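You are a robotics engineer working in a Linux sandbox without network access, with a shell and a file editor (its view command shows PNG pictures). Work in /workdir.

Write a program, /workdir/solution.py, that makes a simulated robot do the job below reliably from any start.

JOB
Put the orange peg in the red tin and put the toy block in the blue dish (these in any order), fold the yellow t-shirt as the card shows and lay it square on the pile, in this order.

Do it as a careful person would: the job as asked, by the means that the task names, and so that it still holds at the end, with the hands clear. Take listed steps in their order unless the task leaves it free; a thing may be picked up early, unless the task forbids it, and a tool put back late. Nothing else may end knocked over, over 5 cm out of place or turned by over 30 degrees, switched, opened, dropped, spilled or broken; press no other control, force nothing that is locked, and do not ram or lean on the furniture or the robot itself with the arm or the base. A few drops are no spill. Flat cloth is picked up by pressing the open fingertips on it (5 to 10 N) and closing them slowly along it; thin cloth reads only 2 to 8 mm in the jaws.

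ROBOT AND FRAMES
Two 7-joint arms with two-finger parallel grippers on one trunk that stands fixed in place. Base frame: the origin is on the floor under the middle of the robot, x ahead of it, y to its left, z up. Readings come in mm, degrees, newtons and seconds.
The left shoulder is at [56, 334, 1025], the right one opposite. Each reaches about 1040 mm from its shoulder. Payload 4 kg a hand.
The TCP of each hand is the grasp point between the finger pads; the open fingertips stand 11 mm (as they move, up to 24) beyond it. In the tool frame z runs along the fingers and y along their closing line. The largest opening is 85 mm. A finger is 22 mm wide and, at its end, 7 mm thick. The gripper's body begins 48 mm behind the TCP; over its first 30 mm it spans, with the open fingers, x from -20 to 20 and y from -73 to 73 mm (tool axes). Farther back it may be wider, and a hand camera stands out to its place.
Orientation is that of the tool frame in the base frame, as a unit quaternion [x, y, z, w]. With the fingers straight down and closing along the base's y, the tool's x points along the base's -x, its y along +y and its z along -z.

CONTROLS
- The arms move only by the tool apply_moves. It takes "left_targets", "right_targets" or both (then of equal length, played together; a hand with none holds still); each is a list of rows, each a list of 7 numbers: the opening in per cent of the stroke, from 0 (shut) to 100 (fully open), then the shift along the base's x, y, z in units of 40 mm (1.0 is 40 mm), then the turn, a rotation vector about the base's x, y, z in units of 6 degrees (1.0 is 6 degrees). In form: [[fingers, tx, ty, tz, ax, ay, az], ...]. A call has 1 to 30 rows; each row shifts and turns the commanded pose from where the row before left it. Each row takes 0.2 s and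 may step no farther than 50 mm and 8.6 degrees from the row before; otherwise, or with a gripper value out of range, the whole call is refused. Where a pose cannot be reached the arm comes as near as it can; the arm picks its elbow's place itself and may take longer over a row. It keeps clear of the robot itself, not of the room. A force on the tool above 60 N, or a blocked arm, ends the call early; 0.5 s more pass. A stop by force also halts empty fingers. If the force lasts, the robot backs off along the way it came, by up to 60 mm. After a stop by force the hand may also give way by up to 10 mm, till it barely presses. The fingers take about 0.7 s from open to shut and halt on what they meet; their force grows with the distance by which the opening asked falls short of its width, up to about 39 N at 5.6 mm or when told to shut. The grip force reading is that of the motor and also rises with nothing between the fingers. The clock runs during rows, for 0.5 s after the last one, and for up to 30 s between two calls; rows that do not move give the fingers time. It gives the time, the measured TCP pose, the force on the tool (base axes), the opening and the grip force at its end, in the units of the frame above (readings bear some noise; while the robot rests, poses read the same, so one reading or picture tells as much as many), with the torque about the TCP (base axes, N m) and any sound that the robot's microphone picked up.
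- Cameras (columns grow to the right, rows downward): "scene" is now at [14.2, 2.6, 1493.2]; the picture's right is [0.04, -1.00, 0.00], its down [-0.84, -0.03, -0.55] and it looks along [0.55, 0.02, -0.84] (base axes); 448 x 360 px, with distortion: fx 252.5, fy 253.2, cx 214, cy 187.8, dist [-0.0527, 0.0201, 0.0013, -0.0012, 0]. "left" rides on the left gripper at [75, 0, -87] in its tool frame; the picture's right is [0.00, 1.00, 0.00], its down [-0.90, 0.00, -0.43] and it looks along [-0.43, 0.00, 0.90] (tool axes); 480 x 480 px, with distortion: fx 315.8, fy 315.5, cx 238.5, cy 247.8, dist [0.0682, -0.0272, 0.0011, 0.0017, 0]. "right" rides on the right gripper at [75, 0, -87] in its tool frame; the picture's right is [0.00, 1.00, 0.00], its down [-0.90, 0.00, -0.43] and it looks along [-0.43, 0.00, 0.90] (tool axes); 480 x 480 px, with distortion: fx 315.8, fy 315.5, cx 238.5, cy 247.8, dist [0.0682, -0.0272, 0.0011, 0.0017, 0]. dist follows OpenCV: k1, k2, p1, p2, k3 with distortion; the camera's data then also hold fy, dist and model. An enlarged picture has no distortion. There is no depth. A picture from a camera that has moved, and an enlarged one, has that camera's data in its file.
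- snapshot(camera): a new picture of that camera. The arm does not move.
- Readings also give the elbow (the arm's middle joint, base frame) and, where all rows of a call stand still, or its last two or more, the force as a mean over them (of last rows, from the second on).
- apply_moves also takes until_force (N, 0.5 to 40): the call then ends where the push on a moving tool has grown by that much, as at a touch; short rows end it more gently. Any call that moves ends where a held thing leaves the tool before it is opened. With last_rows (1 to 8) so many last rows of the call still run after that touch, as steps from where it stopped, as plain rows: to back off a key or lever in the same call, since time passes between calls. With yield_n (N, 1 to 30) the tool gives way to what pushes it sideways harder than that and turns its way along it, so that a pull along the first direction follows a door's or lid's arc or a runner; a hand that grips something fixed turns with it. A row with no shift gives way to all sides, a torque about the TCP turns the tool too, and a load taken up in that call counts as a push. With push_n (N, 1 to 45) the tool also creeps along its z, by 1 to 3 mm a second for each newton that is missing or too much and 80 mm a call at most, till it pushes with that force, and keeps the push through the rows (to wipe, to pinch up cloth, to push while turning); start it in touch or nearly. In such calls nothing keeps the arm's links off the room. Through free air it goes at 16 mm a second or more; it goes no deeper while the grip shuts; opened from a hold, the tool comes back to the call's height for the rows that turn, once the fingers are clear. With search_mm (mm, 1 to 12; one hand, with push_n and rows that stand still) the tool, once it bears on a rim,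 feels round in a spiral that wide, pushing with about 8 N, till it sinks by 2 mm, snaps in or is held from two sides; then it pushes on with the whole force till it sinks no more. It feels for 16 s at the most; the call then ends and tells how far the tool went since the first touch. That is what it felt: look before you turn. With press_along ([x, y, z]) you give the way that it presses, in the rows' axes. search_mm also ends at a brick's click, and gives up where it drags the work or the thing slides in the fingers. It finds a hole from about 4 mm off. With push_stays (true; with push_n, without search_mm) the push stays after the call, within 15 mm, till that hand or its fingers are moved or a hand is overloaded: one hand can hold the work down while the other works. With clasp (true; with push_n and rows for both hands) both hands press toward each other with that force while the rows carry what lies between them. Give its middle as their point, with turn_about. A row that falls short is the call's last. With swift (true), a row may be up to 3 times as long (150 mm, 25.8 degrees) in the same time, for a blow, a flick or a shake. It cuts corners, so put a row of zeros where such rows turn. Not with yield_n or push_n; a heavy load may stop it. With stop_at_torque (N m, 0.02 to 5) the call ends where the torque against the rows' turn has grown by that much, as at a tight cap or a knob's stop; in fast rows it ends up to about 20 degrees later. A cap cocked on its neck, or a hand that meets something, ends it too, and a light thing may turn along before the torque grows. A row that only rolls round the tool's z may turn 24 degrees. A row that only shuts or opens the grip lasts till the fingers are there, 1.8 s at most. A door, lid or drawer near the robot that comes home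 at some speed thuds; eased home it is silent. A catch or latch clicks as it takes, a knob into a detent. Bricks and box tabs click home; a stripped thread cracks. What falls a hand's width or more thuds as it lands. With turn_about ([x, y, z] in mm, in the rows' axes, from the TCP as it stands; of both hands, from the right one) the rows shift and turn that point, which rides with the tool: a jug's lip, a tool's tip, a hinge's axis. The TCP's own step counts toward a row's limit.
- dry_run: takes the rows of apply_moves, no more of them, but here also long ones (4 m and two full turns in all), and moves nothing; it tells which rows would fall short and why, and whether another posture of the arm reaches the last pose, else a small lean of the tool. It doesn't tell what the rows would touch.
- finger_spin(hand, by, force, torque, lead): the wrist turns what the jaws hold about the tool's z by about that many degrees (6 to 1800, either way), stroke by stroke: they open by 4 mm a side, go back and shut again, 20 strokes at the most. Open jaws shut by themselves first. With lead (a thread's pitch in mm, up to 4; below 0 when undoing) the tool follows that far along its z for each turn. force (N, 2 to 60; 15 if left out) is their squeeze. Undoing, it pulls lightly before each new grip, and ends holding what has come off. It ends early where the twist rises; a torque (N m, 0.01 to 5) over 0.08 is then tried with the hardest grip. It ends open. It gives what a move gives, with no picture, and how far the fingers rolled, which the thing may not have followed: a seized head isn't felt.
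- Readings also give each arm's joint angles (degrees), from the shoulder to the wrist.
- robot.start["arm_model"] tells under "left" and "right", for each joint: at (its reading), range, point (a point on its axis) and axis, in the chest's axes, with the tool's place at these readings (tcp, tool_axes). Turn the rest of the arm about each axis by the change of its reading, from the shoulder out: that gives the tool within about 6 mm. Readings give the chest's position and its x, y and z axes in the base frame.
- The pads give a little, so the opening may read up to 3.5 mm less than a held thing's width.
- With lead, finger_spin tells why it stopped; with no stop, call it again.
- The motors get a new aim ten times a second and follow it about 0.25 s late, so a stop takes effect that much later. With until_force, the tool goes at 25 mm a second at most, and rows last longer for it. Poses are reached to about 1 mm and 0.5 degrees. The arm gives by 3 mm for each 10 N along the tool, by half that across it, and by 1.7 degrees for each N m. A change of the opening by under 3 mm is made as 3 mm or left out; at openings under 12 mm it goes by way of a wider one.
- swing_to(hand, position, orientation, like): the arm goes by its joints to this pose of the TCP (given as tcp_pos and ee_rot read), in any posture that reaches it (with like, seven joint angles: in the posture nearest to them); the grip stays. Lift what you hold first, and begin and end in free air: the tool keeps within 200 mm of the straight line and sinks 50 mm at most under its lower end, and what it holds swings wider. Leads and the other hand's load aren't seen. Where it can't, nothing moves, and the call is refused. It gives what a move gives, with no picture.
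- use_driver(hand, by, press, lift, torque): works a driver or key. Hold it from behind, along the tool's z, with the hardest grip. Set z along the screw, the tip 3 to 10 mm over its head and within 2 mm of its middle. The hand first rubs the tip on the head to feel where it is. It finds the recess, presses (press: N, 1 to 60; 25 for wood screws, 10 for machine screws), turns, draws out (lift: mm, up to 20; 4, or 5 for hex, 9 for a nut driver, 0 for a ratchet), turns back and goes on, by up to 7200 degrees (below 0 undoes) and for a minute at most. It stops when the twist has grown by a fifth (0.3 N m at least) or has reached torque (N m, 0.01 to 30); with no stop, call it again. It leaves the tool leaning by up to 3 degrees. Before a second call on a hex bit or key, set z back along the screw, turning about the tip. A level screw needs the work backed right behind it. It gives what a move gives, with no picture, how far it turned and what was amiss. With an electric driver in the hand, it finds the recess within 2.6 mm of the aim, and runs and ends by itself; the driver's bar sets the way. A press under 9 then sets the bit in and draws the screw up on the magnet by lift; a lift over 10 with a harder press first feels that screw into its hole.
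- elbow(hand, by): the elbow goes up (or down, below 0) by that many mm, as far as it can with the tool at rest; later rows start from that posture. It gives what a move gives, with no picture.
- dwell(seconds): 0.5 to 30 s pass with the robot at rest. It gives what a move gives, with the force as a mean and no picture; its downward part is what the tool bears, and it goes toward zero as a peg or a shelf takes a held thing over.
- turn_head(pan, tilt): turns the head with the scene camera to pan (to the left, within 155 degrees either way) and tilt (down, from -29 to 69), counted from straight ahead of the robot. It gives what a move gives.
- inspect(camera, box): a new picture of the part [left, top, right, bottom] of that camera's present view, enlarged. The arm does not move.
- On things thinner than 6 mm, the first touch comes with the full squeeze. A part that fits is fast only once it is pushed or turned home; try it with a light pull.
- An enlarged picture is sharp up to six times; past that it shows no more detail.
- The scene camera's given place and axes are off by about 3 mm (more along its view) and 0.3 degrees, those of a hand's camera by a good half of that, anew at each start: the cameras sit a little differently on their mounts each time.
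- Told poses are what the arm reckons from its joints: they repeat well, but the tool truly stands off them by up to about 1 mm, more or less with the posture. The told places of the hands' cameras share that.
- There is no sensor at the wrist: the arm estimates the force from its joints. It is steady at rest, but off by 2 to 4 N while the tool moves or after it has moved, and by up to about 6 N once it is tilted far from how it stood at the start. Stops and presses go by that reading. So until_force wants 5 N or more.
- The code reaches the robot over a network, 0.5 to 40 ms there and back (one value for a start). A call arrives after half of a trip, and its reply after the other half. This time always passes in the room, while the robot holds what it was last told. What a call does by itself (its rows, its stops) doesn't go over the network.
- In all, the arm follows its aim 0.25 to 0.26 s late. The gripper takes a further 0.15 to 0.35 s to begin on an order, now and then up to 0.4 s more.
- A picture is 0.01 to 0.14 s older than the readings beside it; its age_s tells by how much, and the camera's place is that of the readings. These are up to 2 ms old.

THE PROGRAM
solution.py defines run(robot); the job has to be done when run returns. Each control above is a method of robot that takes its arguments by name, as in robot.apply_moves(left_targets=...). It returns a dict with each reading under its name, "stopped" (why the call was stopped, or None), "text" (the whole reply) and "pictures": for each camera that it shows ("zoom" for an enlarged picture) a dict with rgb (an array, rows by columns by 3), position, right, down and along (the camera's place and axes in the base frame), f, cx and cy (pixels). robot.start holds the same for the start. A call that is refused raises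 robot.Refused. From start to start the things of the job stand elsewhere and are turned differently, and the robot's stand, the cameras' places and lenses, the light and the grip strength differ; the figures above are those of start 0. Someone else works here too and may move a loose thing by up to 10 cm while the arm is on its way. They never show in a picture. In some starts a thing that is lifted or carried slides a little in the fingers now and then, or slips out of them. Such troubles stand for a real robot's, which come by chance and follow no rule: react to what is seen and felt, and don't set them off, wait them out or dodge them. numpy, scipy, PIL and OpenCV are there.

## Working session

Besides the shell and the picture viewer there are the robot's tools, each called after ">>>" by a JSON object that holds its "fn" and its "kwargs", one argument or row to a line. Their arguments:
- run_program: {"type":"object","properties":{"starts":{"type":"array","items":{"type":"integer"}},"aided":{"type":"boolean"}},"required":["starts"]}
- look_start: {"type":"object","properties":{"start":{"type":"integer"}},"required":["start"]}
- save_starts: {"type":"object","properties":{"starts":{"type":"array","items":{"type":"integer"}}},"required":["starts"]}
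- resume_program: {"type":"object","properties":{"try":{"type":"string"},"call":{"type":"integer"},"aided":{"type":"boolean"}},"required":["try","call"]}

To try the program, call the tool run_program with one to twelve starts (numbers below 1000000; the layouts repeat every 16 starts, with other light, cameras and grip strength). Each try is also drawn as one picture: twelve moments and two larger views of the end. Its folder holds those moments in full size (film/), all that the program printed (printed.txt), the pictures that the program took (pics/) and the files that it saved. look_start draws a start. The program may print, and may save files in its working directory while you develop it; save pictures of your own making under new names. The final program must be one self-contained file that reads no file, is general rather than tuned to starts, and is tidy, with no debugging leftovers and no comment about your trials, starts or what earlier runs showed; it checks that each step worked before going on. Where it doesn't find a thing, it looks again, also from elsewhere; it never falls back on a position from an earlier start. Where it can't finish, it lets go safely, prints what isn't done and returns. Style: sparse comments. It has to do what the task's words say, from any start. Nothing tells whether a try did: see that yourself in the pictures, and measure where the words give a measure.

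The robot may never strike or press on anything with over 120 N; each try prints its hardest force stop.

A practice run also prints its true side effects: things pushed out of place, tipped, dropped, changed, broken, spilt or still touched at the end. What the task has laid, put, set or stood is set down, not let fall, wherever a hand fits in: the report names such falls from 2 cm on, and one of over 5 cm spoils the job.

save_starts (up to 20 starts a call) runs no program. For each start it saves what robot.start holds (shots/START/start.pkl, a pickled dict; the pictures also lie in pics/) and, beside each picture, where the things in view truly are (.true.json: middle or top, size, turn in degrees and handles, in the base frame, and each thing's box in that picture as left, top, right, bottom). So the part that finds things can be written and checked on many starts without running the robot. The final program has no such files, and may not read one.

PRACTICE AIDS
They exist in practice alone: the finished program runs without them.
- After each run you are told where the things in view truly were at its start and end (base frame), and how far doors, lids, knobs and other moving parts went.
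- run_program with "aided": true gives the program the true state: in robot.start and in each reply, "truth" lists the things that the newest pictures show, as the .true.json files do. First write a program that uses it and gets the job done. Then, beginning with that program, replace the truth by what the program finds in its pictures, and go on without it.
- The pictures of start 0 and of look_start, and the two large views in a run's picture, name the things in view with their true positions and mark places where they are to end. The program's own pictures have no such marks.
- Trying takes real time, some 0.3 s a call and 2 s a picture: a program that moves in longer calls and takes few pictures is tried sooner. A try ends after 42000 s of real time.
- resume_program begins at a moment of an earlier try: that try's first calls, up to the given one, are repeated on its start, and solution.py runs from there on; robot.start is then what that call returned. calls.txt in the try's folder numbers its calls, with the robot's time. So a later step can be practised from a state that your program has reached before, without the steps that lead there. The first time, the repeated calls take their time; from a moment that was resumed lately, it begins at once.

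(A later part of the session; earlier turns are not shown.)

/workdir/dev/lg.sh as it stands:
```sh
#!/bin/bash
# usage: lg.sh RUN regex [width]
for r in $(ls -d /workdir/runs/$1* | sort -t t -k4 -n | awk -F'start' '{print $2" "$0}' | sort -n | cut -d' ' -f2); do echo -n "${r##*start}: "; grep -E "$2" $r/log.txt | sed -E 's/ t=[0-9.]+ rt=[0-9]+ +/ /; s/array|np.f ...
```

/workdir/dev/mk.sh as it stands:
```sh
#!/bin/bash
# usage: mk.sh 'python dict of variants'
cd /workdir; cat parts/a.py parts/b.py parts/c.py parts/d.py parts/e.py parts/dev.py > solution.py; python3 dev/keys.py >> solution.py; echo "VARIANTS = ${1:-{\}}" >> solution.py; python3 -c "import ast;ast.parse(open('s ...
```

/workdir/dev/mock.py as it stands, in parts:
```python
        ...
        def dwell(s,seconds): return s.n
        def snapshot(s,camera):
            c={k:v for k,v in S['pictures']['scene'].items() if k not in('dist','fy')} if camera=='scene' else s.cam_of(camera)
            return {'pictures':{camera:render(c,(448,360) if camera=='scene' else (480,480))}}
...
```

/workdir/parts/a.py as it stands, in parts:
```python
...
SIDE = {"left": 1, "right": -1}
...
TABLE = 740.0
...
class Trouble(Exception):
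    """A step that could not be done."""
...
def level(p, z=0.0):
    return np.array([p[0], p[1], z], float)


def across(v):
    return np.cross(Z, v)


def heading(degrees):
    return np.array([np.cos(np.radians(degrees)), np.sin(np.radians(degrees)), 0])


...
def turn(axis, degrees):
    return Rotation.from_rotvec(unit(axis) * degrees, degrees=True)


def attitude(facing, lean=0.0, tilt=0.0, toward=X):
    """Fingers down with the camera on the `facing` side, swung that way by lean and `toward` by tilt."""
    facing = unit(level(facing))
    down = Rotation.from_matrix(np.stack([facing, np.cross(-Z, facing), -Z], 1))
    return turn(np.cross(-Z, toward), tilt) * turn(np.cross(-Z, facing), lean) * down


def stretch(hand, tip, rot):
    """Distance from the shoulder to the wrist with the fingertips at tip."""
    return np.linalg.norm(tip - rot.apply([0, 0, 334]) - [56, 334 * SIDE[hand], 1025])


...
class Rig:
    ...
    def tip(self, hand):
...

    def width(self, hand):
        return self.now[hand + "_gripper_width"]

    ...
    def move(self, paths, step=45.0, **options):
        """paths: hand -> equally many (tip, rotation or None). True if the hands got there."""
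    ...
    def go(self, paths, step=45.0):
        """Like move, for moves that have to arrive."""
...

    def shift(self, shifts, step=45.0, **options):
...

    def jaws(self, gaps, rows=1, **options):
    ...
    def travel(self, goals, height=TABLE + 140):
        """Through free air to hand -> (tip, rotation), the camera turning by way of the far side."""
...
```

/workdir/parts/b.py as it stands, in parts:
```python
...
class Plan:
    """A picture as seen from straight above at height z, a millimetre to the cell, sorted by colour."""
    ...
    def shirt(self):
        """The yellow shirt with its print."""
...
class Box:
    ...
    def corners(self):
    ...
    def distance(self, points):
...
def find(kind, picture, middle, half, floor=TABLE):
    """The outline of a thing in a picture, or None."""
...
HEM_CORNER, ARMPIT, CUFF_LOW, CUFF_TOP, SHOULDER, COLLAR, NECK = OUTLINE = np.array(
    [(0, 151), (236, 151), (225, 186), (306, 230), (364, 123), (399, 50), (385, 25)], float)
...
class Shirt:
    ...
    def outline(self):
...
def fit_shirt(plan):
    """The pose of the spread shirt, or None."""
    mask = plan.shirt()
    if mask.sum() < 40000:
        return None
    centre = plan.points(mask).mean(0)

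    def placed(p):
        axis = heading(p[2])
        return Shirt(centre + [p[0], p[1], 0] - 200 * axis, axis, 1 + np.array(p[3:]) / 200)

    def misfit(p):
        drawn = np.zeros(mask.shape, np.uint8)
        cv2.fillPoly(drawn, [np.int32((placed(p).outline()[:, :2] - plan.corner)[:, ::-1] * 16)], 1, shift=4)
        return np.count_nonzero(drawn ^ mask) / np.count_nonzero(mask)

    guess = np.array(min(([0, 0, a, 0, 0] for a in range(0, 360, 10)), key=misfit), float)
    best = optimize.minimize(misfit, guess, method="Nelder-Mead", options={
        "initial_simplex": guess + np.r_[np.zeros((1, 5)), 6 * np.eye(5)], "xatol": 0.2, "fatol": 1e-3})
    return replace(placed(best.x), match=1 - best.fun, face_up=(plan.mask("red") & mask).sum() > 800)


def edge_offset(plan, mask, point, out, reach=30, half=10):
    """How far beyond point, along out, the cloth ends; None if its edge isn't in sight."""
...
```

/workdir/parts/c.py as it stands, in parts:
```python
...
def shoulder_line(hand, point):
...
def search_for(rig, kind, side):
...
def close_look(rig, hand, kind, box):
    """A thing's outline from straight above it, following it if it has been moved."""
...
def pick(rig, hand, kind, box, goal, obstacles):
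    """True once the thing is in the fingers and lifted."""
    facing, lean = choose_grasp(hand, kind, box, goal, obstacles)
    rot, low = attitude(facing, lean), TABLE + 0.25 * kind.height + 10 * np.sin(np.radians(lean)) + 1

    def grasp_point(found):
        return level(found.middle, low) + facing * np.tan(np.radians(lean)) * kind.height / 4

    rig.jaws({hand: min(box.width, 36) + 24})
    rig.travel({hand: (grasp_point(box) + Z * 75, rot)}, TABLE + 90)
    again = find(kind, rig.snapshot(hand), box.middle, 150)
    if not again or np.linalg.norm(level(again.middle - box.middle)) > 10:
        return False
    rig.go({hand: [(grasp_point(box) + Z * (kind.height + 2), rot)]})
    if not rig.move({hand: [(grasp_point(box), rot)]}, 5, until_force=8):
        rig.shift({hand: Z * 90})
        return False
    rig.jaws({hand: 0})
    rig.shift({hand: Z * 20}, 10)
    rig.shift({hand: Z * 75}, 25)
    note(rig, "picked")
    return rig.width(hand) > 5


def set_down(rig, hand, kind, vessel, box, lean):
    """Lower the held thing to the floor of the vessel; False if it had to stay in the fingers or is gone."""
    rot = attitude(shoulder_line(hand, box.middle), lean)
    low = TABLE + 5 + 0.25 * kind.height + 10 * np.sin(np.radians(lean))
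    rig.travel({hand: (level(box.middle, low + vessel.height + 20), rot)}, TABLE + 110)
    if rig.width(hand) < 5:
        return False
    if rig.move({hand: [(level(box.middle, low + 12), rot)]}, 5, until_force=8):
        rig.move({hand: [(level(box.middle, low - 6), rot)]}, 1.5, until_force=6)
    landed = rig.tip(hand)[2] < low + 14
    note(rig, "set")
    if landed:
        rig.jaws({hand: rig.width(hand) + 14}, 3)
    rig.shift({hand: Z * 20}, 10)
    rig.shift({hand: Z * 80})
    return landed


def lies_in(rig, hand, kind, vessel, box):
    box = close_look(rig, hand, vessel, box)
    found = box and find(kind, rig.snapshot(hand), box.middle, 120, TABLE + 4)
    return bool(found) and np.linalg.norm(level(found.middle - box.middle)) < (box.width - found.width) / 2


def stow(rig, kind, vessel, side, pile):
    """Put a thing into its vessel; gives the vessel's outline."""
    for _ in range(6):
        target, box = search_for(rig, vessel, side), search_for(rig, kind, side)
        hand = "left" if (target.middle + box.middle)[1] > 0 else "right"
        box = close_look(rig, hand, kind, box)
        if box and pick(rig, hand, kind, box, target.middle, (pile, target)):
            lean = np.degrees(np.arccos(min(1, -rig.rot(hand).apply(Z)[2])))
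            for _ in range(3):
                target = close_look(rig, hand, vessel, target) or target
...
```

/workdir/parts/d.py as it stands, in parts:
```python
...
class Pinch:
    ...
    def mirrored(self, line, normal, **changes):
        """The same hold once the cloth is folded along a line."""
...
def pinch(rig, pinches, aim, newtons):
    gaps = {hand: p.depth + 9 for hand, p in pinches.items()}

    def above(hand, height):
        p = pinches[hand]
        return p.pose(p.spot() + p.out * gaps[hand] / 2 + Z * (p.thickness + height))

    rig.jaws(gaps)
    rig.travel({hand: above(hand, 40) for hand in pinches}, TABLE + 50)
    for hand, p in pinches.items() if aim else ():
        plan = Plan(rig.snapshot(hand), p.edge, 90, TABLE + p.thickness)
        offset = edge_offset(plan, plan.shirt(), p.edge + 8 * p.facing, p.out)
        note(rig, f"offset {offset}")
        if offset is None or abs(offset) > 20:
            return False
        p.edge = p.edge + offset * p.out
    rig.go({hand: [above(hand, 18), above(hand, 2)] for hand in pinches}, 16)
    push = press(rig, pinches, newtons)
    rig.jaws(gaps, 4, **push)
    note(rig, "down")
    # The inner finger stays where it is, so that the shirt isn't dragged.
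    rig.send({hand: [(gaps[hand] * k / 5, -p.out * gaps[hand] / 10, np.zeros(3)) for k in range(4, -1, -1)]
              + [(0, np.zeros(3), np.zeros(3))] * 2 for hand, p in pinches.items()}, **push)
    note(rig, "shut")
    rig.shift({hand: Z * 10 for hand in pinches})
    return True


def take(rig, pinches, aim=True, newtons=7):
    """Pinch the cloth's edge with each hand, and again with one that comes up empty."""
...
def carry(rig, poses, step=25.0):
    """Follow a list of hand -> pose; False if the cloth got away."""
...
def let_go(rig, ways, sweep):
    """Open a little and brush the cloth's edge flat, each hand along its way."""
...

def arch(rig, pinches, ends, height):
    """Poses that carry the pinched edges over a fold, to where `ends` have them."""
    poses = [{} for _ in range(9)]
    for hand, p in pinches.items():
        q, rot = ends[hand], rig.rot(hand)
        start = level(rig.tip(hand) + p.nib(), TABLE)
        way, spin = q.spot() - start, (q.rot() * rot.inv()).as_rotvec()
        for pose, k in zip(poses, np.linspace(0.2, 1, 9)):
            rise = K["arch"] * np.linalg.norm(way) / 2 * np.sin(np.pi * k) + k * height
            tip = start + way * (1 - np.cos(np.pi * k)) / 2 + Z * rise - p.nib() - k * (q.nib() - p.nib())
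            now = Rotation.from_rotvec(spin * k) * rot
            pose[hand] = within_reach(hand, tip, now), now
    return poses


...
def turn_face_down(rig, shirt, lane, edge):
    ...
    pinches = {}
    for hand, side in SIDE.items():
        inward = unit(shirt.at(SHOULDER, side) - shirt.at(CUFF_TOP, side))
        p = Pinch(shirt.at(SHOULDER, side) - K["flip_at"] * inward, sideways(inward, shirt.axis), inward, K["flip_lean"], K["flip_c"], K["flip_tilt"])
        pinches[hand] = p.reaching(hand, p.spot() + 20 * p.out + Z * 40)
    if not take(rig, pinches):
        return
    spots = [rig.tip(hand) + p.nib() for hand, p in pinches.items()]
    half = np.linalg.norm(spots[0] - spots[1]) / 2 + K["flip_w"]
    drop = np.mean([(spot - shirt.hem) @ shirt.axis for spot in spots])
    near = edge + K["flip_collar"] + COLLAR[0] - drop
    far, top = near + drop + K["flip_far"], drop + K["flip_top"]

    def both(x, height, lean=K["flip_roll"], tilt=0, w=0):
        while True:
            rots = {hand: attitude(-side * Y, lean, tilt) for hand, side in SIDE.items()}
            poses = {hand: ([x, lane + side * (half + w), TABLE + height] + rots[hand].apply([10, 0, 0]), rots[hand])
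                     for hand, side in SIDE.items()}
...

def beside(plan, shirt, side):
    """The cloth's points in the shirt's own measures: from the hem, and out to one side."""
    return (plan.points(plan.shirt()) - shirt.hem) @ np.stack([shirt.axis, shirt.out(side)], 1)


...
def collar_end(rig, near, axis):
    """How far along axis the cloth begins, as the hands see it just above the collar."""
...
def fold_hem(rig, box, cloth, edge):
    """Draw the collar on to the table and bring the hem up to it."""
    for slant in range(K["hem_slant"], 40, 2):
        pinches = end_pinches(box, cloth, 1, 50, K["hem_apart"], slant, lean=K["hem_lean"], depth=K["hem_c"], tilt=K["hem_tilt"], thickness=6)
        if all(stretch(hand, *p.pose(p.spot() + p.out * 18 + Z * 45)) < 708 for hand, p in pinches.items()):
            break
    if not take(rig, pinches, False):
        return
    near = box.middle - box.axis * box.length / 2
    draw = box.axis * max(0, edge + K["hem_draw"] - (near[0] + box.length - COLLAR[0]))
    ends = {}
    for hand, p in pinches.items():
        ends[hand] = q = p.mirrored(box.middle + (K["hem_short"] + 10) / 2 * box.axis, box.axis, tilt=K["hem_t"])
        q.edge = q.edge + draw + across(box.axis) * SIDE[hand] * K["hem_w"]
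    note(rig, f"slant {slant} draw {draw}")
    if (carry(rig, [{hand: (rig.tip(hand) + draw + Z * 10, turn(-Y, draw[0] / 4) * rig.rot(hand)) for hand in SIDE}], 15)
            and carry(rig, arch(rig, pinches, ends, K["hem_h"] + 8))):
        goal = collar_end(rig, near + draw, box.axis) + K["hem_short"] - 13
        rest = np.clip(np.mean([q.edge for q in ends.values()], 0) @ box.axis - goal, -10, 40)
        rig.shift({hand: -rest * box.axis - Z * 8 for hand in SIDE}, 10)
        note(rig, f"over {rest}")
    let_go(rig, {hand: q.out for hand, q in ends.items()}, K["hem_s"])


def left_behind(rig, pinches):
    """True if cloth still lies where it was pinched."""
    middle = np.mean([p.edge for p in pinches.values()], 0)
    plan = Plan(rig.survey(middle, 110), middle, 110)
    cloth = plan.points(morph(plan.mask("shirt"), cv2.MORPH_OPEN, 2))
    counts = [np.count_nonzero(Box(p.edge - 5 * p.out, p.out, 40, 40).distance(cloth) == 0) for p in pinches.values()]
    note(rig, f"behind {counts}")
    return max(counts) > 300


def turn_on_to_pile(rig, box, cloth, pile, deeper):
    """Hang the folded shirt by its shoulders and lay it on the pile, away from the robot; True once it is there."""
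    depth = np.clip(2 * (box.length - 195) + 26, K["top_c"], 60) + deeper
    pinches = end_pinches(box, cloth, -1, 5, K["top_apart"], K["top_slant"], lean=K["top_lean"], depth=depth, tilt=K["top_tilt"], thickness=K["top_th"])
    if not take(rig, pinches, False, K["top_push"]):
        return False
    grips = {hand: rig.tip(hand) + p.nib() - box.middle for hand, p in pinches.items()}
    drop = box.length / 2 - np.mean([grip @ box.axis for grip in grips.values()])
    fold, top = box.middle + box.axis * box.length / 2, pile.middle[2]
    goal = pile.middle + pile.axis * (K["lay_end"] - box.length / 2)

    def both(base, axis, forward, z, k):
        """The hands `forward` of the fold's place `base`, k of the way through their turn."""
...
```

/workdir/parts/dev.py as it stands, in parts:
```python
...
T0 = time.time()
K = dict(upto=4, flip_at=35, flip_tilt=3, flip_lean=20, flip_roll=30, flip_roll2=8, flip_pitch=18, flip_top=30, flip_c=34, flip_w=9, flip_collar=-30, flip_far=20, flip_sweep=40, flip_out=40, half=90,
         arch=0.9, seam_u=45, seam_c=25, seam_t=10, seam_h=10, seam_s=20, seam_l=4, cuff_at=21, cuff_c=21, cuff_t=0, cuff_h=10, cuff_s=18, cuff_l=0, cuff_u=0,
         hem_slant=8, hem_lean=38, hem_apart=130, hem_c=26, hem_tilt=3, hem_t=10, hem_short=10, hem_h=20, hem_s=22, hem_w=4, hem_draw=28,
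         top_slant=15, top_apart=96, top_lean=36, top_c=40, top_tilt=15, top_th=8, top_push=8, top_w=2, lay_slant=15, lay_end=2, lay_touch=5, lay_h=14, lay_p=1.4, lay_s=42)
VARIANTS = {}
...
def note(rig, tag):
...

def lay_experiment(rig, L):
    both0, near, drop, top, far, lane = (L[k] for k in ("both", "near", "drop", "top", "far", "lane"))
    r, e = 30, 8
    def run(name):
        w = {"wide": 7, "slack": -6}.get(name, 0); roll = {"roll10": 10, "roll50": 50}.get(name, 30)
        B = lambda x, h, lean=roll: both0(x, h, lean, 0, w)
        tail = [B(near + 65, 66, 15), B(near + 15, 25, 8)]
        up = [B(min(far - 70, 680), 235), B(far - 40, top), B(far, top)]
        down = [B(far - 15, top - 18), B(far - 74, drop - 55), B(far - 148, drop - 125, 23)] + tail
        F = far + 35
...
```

View /tmp/a.png

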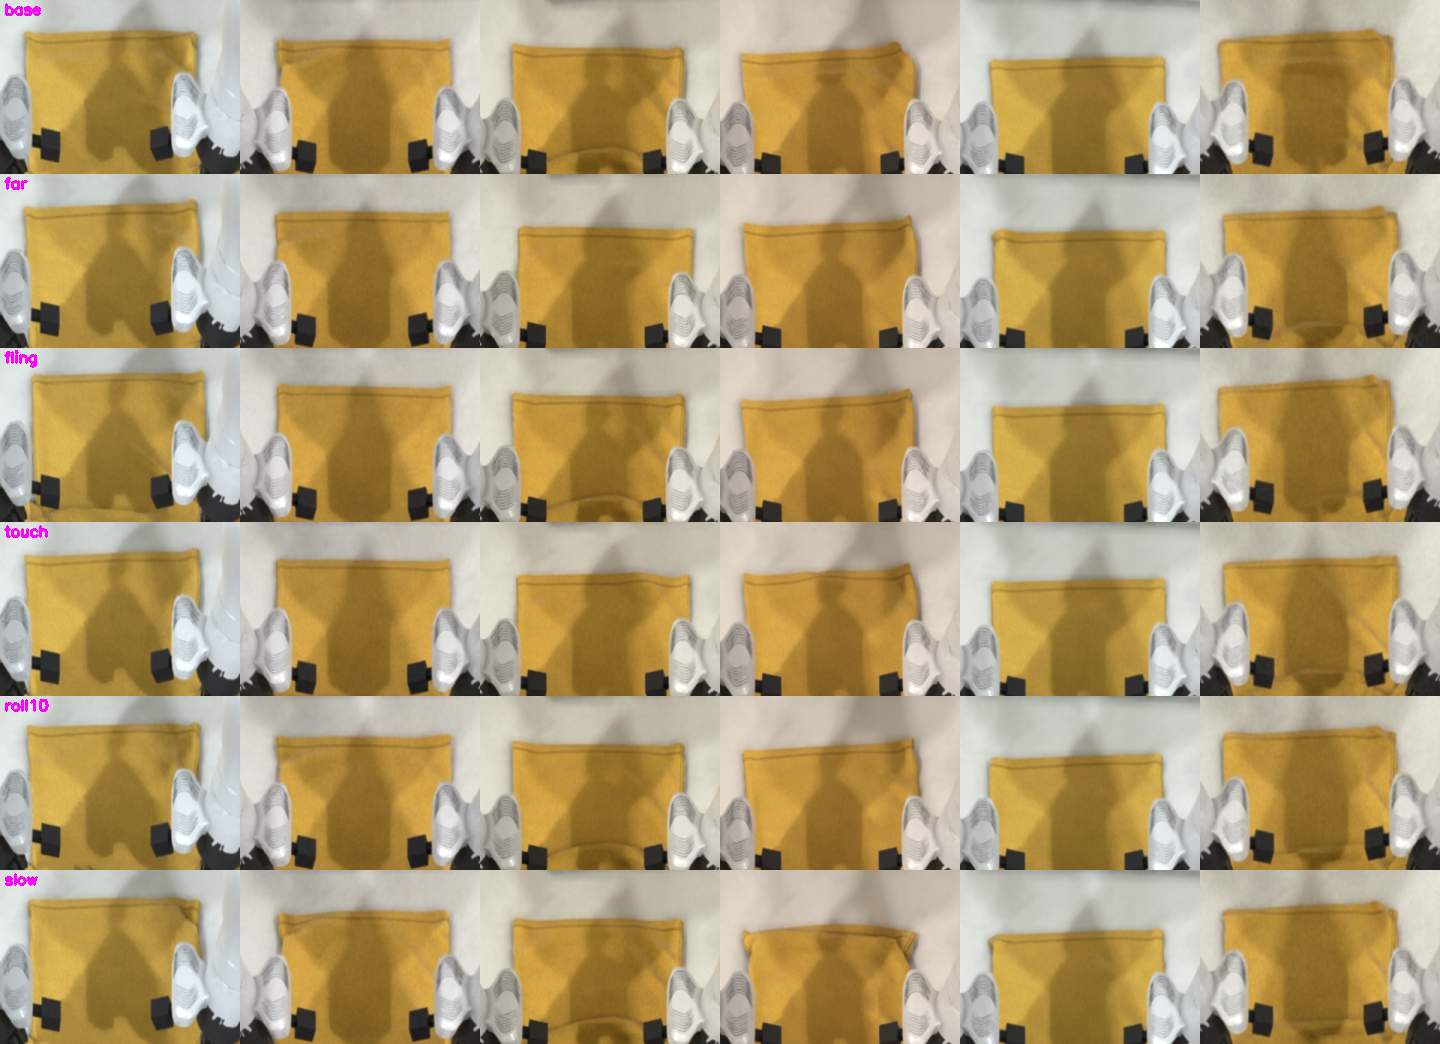

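```bash
cd /workdir && python3 - <<'E'
import cv2,glob,numpy as np,collections
D=collections.defaultdict(list)
for s in (0,1,2,4,5,6,9,10):
    for f in sorted(glob.glob(f'runs/020_start{s}/exp_*.png')):
        im=cv2.imread(f).astype(np.float32)+3; m=(np.log(im[...,1]/im[...,0])>0.55)&(im[...,2]>60)
        m=cv2.morphologyEx(m.astype(np.uint8),cv2.MORPH_OPEN,np.ones((3,3)))>0
        rows=np.flatnonzero(m.sum(1)>240); h=rows[0]
        w=[np.ptp(np.flatnonzero(m[r])) for r in range(h+12,h+52)]
        D[f.split('_')[-1][:-4]].append(int(np.mean(w)))
for k,v in D.items(): print(f'{k:8}',v,round(np.mean(v),1))
E
dev/lg.sh 020 'offset|down|shut' 300 | cut -c1-260;  dev/lg.sh 019 '^shirt' 300 x | sed 's/match=//g; s/face_up=//g; s/scale=//g'
```

```text
base     [277, 282, 281, 284, 286, 283, 288, 289] 283.8
slack    [281, 283, 282, 284, 285, 285, 290, 290] 285.0
drag     [284, 286, 282, 284, 286, 285, 287, 289] 285.4
far      [283, 285, 286, 283, 281, 285, 287, 287] 284.6
touch    [284, 285, 284, 284, 286, 286, 286, 292] 285.9
roll50   [274, 282, 281, 283, 283, 281, 286, 264] 279.2
wide     [274, 281, 279, 283, 284, 282, 284, 280] 280.9
run      [276, 278, 278, 284, 284, 282, 283, 281] 280.8
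dwell    [282, 283, 284, 286, 288, 285, 288, 289] 285.6
bounce   [282, 281, 283, 286, 287, 285, 284, 289] 284.6
roll10   [280, 283, 282, 287, 284, 285, 289, 288] 284.8
slow     [276, 279, 279, 270, 282, 283, 287, 287] 280.4
fling    [281, 284, 282, 282, 284, 284, 286, 288] 283.9
0: offset -8.5 | l 790, 250, 787 F0 w43.3 | r 777, -30, 787 F3 w42.9;offset -2.5 | l 790, 250, 787 F0 w43.3 | r 777, -30, 787 F3 w42.9;down | l 783, 247, 743 F7 w43.3 | r 775, -29, 743 F4 w42.9;shut | l 766, 237, 744 F8 w3.4 | r 759, -18, 744 F6 w3.0;
1: offset 1.5 | l 764, 126, 789 F2 w43.2 | r 764, -152, 788 F2 w42.8;offset -0.5 | l 764, 126, 789 F2 w43.2 | r 764, -152, 788 F2 w42.8;down | l 765, 127, 743 F7 w43.5 | r 764, -152, 743 F5 w43.2;shut | l 749, 117, 745 F8 w3.5 | r 746, -141, 745 F8 w3.5;
2: offset 6.5 | l 774, 193, 787 F1 w43.2 | r 765, -84, 788 F1 w42.8;offset 11.5 | l 774, 193, 787 F1 w43.2 | r 765, -84, 788 F1 w42.8;down | l 781, 197, 743 F6 w43.5 | r 774, -91, 743 F6 w42.8;shut | l 764, 188, 745 F9 w3.1 | r 759, -80, 745 F8 w2.7;
4: offset 2.5 | l 740, 211, 789 F-1 w42.7 | r 750, -66, 788 F0 w42.7;offset 15.5 | l 740, 211, 789 F-1 w42.7 | r 750, -66, 788 F0 w42.7;down | l 741, 214, 744 F6 w42.7 | r 765, -73, 744 F6 w43.2;shut | l 727, 204, 746 F7 w4.1 | r 748, -64, 745 F8 w3.1;
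5: offset 9.5 | l 765, 183, 787 F1 w43.2 | r 744, -94, 787 F-1 w42.9;offset 11.5 | l 765, 183, 787 F1 w43.2 | r 744, -94, 787 F-1 w42.9;down | l 775, 188, 743 F5 w43.5 | r 756, -101, 743 F3 w43.2;shut | l 757, 180, 745 F6 w3.2 | r 740, -90, 745 F6 w2.9;
6: offset -5.5 | l 766, 132, 788 F1 w43.2 | r 766, -146, 788 F0 w42.9;offset -0.5 | l 766, 132, 788 F1 w43.2 | r 766, -146, 788 F0 w42.9;down | l 761, 130, 743 F5 w43.2 | r 765, -146, 743 F4 w42.9;shut | l 743, 120, 744 F5 w3.2 | r 749, -137, 744 F6 w2.6;
9: offset 11.5 | l 752, 93, 788 F2 w43.0 | r 757, -185, 787 F0 w42.7;offset 5.5 | l 752, 93, 788 F2 w43.0 | r 757, -185, 787 F0 w42.7;down | l 763, 99, 743 F4 w43.8 | r 764, -187, 743 F6 w43.0;shut | l 746, 88, 744 F7 w2.8 | r 747, -177, 745 F8 w3.1;
10: offset -1.5 | l 781, 99, 787 F0 w42.8 | r 776, -180, 787 F1 w42.8;offset -0.5 | l 781, 99, 787 F0 w42.8 | r 776, -180, 787 F1 w42.8;down | l 780, 99, 743 F6 w43.2 | r 776, -179, 743 F4 w42.8;shut | l 764, 90, 745 F8 w3.2 | r 760, -170, 745 F8 w3.6;
0: shirt 442.78, 126.64, 743. , 1. , -0.05, 0. , 1. , 1.01, 0.97, True_ ;shirt 785.87, 92.24, 743. , -1. , -0.06, 0. , 0.98, 0.99, 0.91, False_ ;
1: shirt 422.28, -12.84, 743. , 1., 0., 0., 1., 1., 0.97, True_ ;shirt 763.75, -10.9 , 743. , -1. , 0.03, 0. , 0.95, 0.99, 0.96, False_ ;
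2: shirt 433.46, 66.18, 743. , 1. , -0.04, 0. , 0.99, 1. , 0.97, True_ ;shirt 747.19, 29.95, 743. , -1. , -0.02, 0. , 0.96, 0.98, 0.96, False_ ;
4: shirt 407.32, 59.48, 743. , 1. , 0.04, 0. , 0.99, 0.99, 0.97, True_ ;shirt 739.33, 56.81, 743. , -1. , -0.06, 0. , 0.95, 0.98, 0.95, False_ ;
5: shirt 419.33, 70.74, 743. , 1. , -0.08, 0. , 0.99, 1. , 0.97, True_ ;shirt 734.42, 22.9 , 743. , -1. , -0.01, 0. , 0.96, 0.97, 0.97, False_ ;
6: shirt 424.62, -8.86, 743. , 1. , 0.01, 0. , 1. , 0.99, 0.97, True_ ;shirt 765.07, 4.48, 743. , -1. , -0.01, 0. , 0.94, 0.98, 0.95, False_ ;
7: 
9: shirt 416.2, -51. , 743. , 1. , 0.01, 0. , 1., 1., 0.97, True_ ;shirt 734.42, -47.17, 743. , -1. , 0.06, 0. , 0.91, 0.94, 0.94, False_ ;
10: shirt 436.48, -33.98, 743. , 1. , -0.02, 0. , 1., 1., 0.97, True_ ;shirt 758.97, -22.79, 743. , -1. , -0.01, 0. , 0.96, 0.97, 0.96, False_ ;
11: shirt 421.45, 42.6 , 743. , 1., -0., 0., 0.99, 0.99, 0.97, True_ ;shirt 757.55, 41.99, 743. , -1. , -0.02, 0. , 0.94, 0.98, 0.96, False_ ;
13: shirt 426.91, 90.21, 743. , 1., -0., 0., 1. , 0.99, 0.97, True_ ;shirt 778.31, 84.56, 743. , -1. , -0.01, 0. , 0.96, 0.98, 0.94, False_ ;
14: shirt 425.01, 114.48, 743. , 1., 0., 0., 1., 1., 0.97, True_ ;shirt 775.93, 67.94, 743. , -1., -0., 0., 0.97, 0.98, 0.95, False_ ;
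```

```bash
cd /workdir && python3 - <<'E'
import cv2,glob,numpy as np
rows=[]
for n in ("drag","dwell","slack","wide"):
    row=[cv2.imread(glob.glob(f'/workdir/runs/020_start{s}/exp_*_{n}.png')[0])[30:,20:380] for s in (0,1,4,6,9,10)]
    row=[cv2.convertScaleAbs(i,alpha=225/np.percentile(i[...,2],97)) for i in row]
    im=cv2.resize(np.hstack(row),None,fx=0.7,fy=0.7,interpolation=cv2.INTER_AREA); cv2.putText(im,n,(4,14),0,0.5,(255,0,255),2); rows.append(im)
cv2.imwrite('/tmp/a.png',np.vstack(rows))
E
```

```text
(no output)
```

View /tmp/a.png

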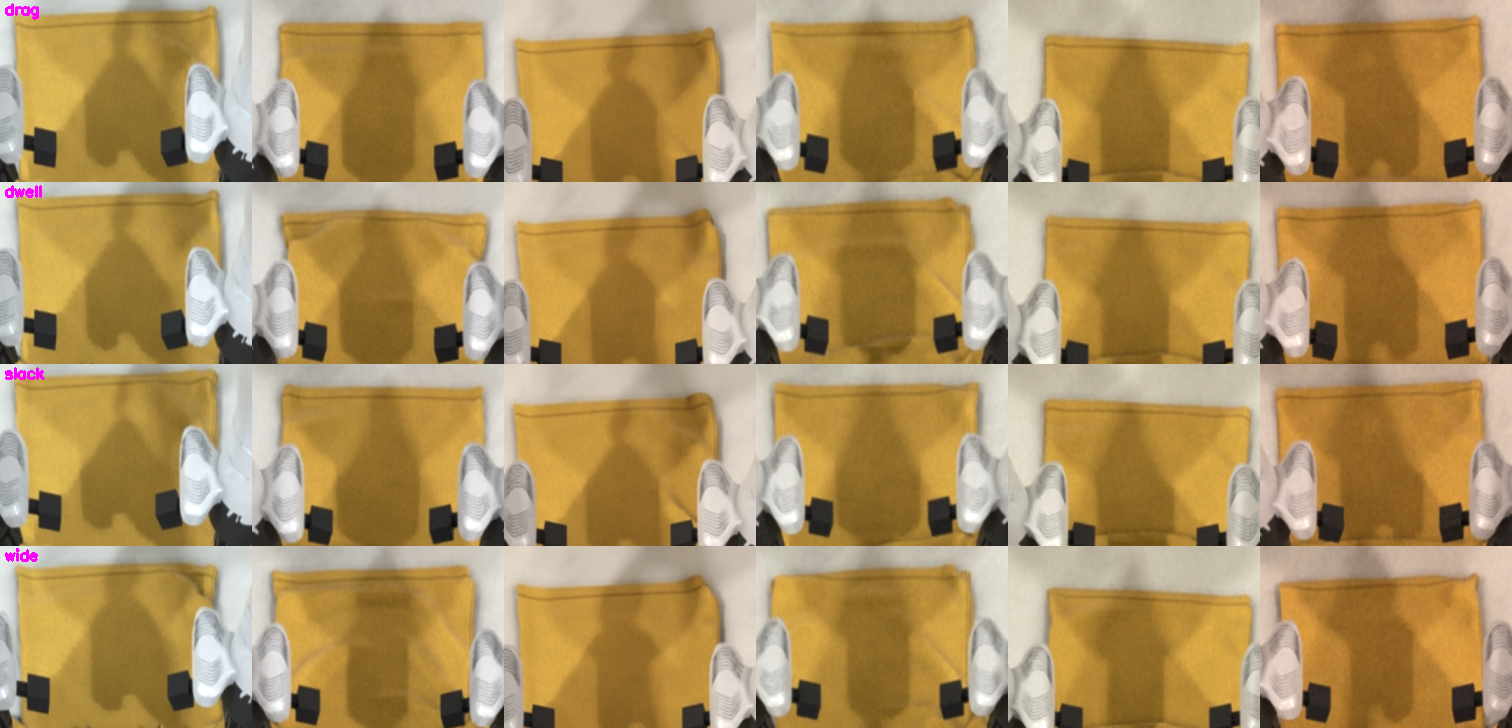

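```bash
cd /workdir && python3 - <<'E'
import re
d=open('parts/d.py').read()
# common aim
d=d.replace('''    for hand, p in pinches.items() if aim else ():
        plan = Plan(rig.snapshot(hand), p.edge, 90, TABLE + p.thickness)
        offset = edge_offset(plan, plan.shirt(), p.edge + 8 * p.facing, p.out)
        note(rig, f"offset {offset}")
        if offset is None or abs(offset) > 20:
            return False
        p.edge = p.edge + offset * p.out
''','''    if aim:
        plans = [(p, Plan(rig.snapshot(hand), p.edge, 90, TABLE + p.thickness)) for hand, p in pinches.items()]
        offsets = [edge_offset(plan, plan.shirt(), p.edge + 8 * p.facing, p.out) for p, plan in plans]
        note(rig, f"offset {offsets}")
        if None in offsets or max(np.abs(offsets)) > 22:
            return False
        error = np.linalg.pinv([p.out for p in pinches.values()]) @ offsets
        for p in pinches.values():
            p.edge = p.edge + error
''')
i=d.index('    drop = np.mean([(spot - shirt.hem)'); j=d.index('def beside(')
d=d[:i]+'''    drop = np.mean([(spot - p.edge) @ shirt.axis for spot, p in zip(spots, pinches.values())]) + K["flip_u"]
    near = edge + K["flip_collar"] + COLLAR[0] - drop
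    far = near + drop + K["flip_far"]

    def both(x, height, lean=K["flip_roll"], tilt=0, wider=K["flip_w0"]):
        while True:
            rots = {hand: attitude(-side * Y, lean, tilt) for hand, side in SIDE.items()}
            poses = {hand: ([x, lane + side * (half + wider), TABLE + height] + rots[hand].apply([10, 0, 0]), rots[hand])
                     for hand, side in SIDE.items()}
            if tilt > 60 or max(stretch(hand, *poses[hand]) for hand in SIDE) < 708:
                return poses
            tilt += 1

    r, e, w = K["flip_roll"], K["flip_roll2"], K["flip_w"]
    if carry(rig, [{hand: (rig.tip(hand) - 15 * X + 55 * Z, None) for hand in SIDE}, both(min(far - 105, 680), 235),
                   both(far - 40, drop + 30), both(far, drop + 30)], 35):
        rig.now = rig.robot.dwell(seconds=1.5)
        # The hem is dragged along a little, which spreads its corners.
        carry(rig, [both(far - 10, drop), both(far - 70, drop - 25), both(far - 130, drop - 60),
                    both(far - 205, drop - 130, (2 * r + e) / 3), both(near + 65, 66, (r + 2 * e) / 3, wider=w),
                    both(near + 15, 18, e, K["flip_pitch"] / 4, w), both(near, 8, e, K["flip_pitch"], w)], 49)
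    note(rig, "low")
    let_go(rig, {hand: heading(180 - side * K["flip_out"]) for hand, side in SIDE.items()}, K["flip_sweep"])
    rig.shift({hand: 60 * X + 60 * Z for hand in SIDE})


'''+d[j:]
d=d.replace('/ 2 + K["flip_w"]\n','/ 2\n')
d=d.replace('def arch(rig, pinches, ends, height):','def arch(rig, pinches, ends, height, bow=0.9):').replace('rise = K["arch"] *','rise = bow *')
i=d.index('    near = box.middle - box.axis * box.length / 2\n    draw'); j=d.index('def left_behind')
d=d[:i]+'''    hem = np.mean([p.edge for p in pinches.values()], 0)
    collar = hem - box.axis * K["hem_len"]
    draw = box.axis * max(0, edge + K["hem_draw"] - collar[0])
    ends = {}
    for hand, p in pinches.items():
        ends[hand] = q = p.mirrored((hem + collar + K["hem_short"] * box.axis) / 2, box.axis, tilt=K["hem_t"])
        q.edge = q.edge + draw + across(box.axis) * SIDE[hand] * K["hem_w"]
    note(rig, f"slant {slant} draw {draw[0]:.0f}")
    if (carry(rig, [{hand: (rig.tip(hand) + draw + Z * 10, turn(-Y, draw[0] / 4) * rig.rot(hand)) for hand in SIDE}], 15)
            and carry(rig, arch(rig, pinches, ends, K["hem_h"] + 14, K["hem_bow"]))):
        rest = np.clip((collar + draw) @ box.axis - collar_end(rig, collar + draw, box.axis), -20, 20)
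        rig.shift({hand: -rest * box.axis - Z * 14 for hand in SIDE}, 10)
        note(rig, f"over {rest:.0f}")
    let_go(rig, {hand: q.out for hand, q in ends.items()}, K["hem_s"])


'''+d[j:]
d=d.replace('def turn_on_to_pile(rig, box, cloth, pile, deeper):','def turn_on_to_pile(rig, box, cloth, pile, edge, deeper):')
d=d.replace('''    if not take(rig, pinches, False, K["top_push"]):''','''    for p in pinches.values():
        overhang = max(0, edge + 18 - p.edge[0])
        p.edge, p.depth = p.edge - overhang * p.out, max(30, p.depth - overhang)
    if not take(rig, pinches, False, K["top_push"]):''')
open('parts/d.py','w').write(d)
e=open('parts/e.py').read()
e=e.replace('turn_on_to_pile(rig, box, cloth, pile, deeper)','turn_on_to_pile(rig, box, cloth, pile, edge, deeper)')
open('parts/e.py','w').write(e)

c=open('parts/c.py').read()
i=c.index('    rig.jaws({hand: 0})\n')
c=c[:i]+'''    rig.jaws({hand: 0})
    rig.shift({hand: Z * 20}, 10)
    note(rig, "picked")
    return rig.width(hand) > 5


def set_down(rig, hand, kind, vessel, box, pile):
    """Carry the held thing low to the vessel and lower it to the floor there; True once it is let go."""
    lean = np.degrees(np.arccos(min(1, -rig.rot(hand).apply(Z)[2])))
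    low = TABLE + 5 + 0.25 * kind.height + 10 * np.sin(np.radians(lean))
    for _ in range(5):
        rot = attitude(shoulder_line(hand, box.middle), lean)
        above = level(box.middle, low + vessel.height + 14)
        blocked = pile.distance(np.linspace(rig.tip(hand), above)).min() < 45
        rig.travel({hand: (above, rot)}, low + 75 if blocked else above[2])
        seen = find(vessel, rig.snapshot(hand), box.middle, 150, TABLE + vessel.height / 2)
        note(rig, f"vessel {seen and seen.middle - box.middle}")
        if seen and np.linalg.norm(level(seen.middle - box.middle)) < 12:
            if rig.move({hand: [(level(box.middle, low + 12), rot)]}, 5, until_force=8):
                rig.move({hand: [(level(box.middle, low - 6), rot)]}, 1.5, until_force=6)
            if rig.tip(hand)[2] < low + 14 and rig.width(hand) > 5:
                rig.jaws({hand: rig.width(hand) + 14}, 3)
                rig.shift({hand: Z * 20}, 10)
                rig.shift({hand: Z * 80})
                return True
        if rig.width(hand) < 5:
            return False
        box = close_look(rig, hand, vessel, box) or search_for(rig, vessel, SIDE[hand])
    raise Trouble(f"the {kind.name} did not reach the floor of the {vessel.name}")


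def lies_in(rig, hand, kind, vessel, box):
    """The vessel's outline, if the thing is in it."""
    box = close_look(rig, hand, vessel, box)
    found = box and find(kind, rig.snapshot(hand), box.middle, 120, TABLE + 4)
    if found and np.linalg.norm(level(found.middle - box.middle)) < (box.width - found.width) / 2:
        return box
    return None


def stow(rig, kind, vessel, side, pile):
    """Put a thing into its vessel; gives the vessel's outline."""
    for _ in range(6):
        target, box = search_for(rig, vessel, side), search_for(rig, kind, side)
        hand = "left" if (target.middle + box.middle)[1] > 0 else "right"
        target = close_look(rig, hand, vessel, target)
        box = target and close_look(rig, hand, kind, box)
        try:
            if box and pick(rig, hand, kind, box, target.middle, (pile, target)):
                target = set_down(rig, hand, kind, vessel, target, pile) and lies_in(rig, hand, kind, vessel, target)
                if target:
                    return target
        except Trouble:
            if rig.width(hand) > 5:
                raise
    raise Trouble(f"the {kind.name} is not in the {vessel.name}")
'''
open('parts/c.py','w').write(c)
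v=open('parts/dev.py').read()
v=v[:v.index('\ndef lay_experiment')]
v=v.replace('flip_far=20','flip_far=55, flip_u=348, flip_w0=5').replace('flip_roll=30','flip_roll=26').replace('seam_l=4','seam_l=-5').replace('seam_c=25','seam_c=27').replace('cuff_l=0','cuff_l=2')
v=v.replace('hem_short=10','hem_short=8, hem_len=392, hem_bow=0.98').replace('hem_draw=28','hem_draw=42').replace('hem_w=4','hem_w=1').replace('top_apart=96','top_apart=108').replace('top_c=40','top_c=46').replace('lay_end=2','lay_end=-4').replace('lay_s=42','lay_s=48')
open('parts/dev.py','w').write(v)
E
python3 -c "
import numpy as np
S=np.array([364,123.]);T=np.array([306,230.]);u=(T-S)/np.linalg.norm(T-S);print(S+35*u)"
dev/mk.sh '{0:{},1:dict(top_apart=120,top_c=52),2:dict(seam_l=0),3:{},4:dict(seam_l=-10),5:dict(hem_short=14),6:dict(seam_u=65),7:dict(hem_bow=0.9),8:dict(hem_bow=1.06),9:dict(top_apart=96,top_c=52),12:dict(cuff_l=6),13:dict(seam_t=0,seam_s=30)}' >/dev/null; python3 dev/mock.py 1 3 12 13 | cut -c1-200
```

```text
[347.32082649 153.7701994 ]
start 1
  low    L 320-706 R 320-706 near 155 cam -102..179  
  strip  L 281-711 R 281-714 near 155 cam -92..27  
  bundle L 348-684 R 348-684 near 133 cam -105..0  
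  end    L 368-696 R 303-599 near 113 cam -115..0  
start 3
  low    L 356-710 R 374-710 near 156 cam -180..0  
  strip  L 319-714 R 335-713 near 156 cam -92..27  
  bundle L 404-699 R 434-703 near 135 cam -115..0  
  end    L 398-709 R 336-624 near 101 cam -115..0  
start 12
  low    L 313-704 R 326-706 near 155 cam -179..180  
  strip  L 275-713 R 287-713 near 155 cam -92..28  
  bundle L 345-683 R 350-685 near 133 cam -105..0  
  end    L 364-688 R 302-594 near 101 cam -115..0  
start 13
  low    L 293-695 R 360-707 near 155 cam -179..180  
  strip  L 258-714 R 320-717 near 155 cam -92..28 {'left/<genexpr><move<let_go': 273, 'right/<genexpr><move<let_go': 715} 
  bundle L 343-680 R 367-695 near 133 cam -105..0  
  end    L 359-642 R 292-591 near 101 cam -115..0  
```

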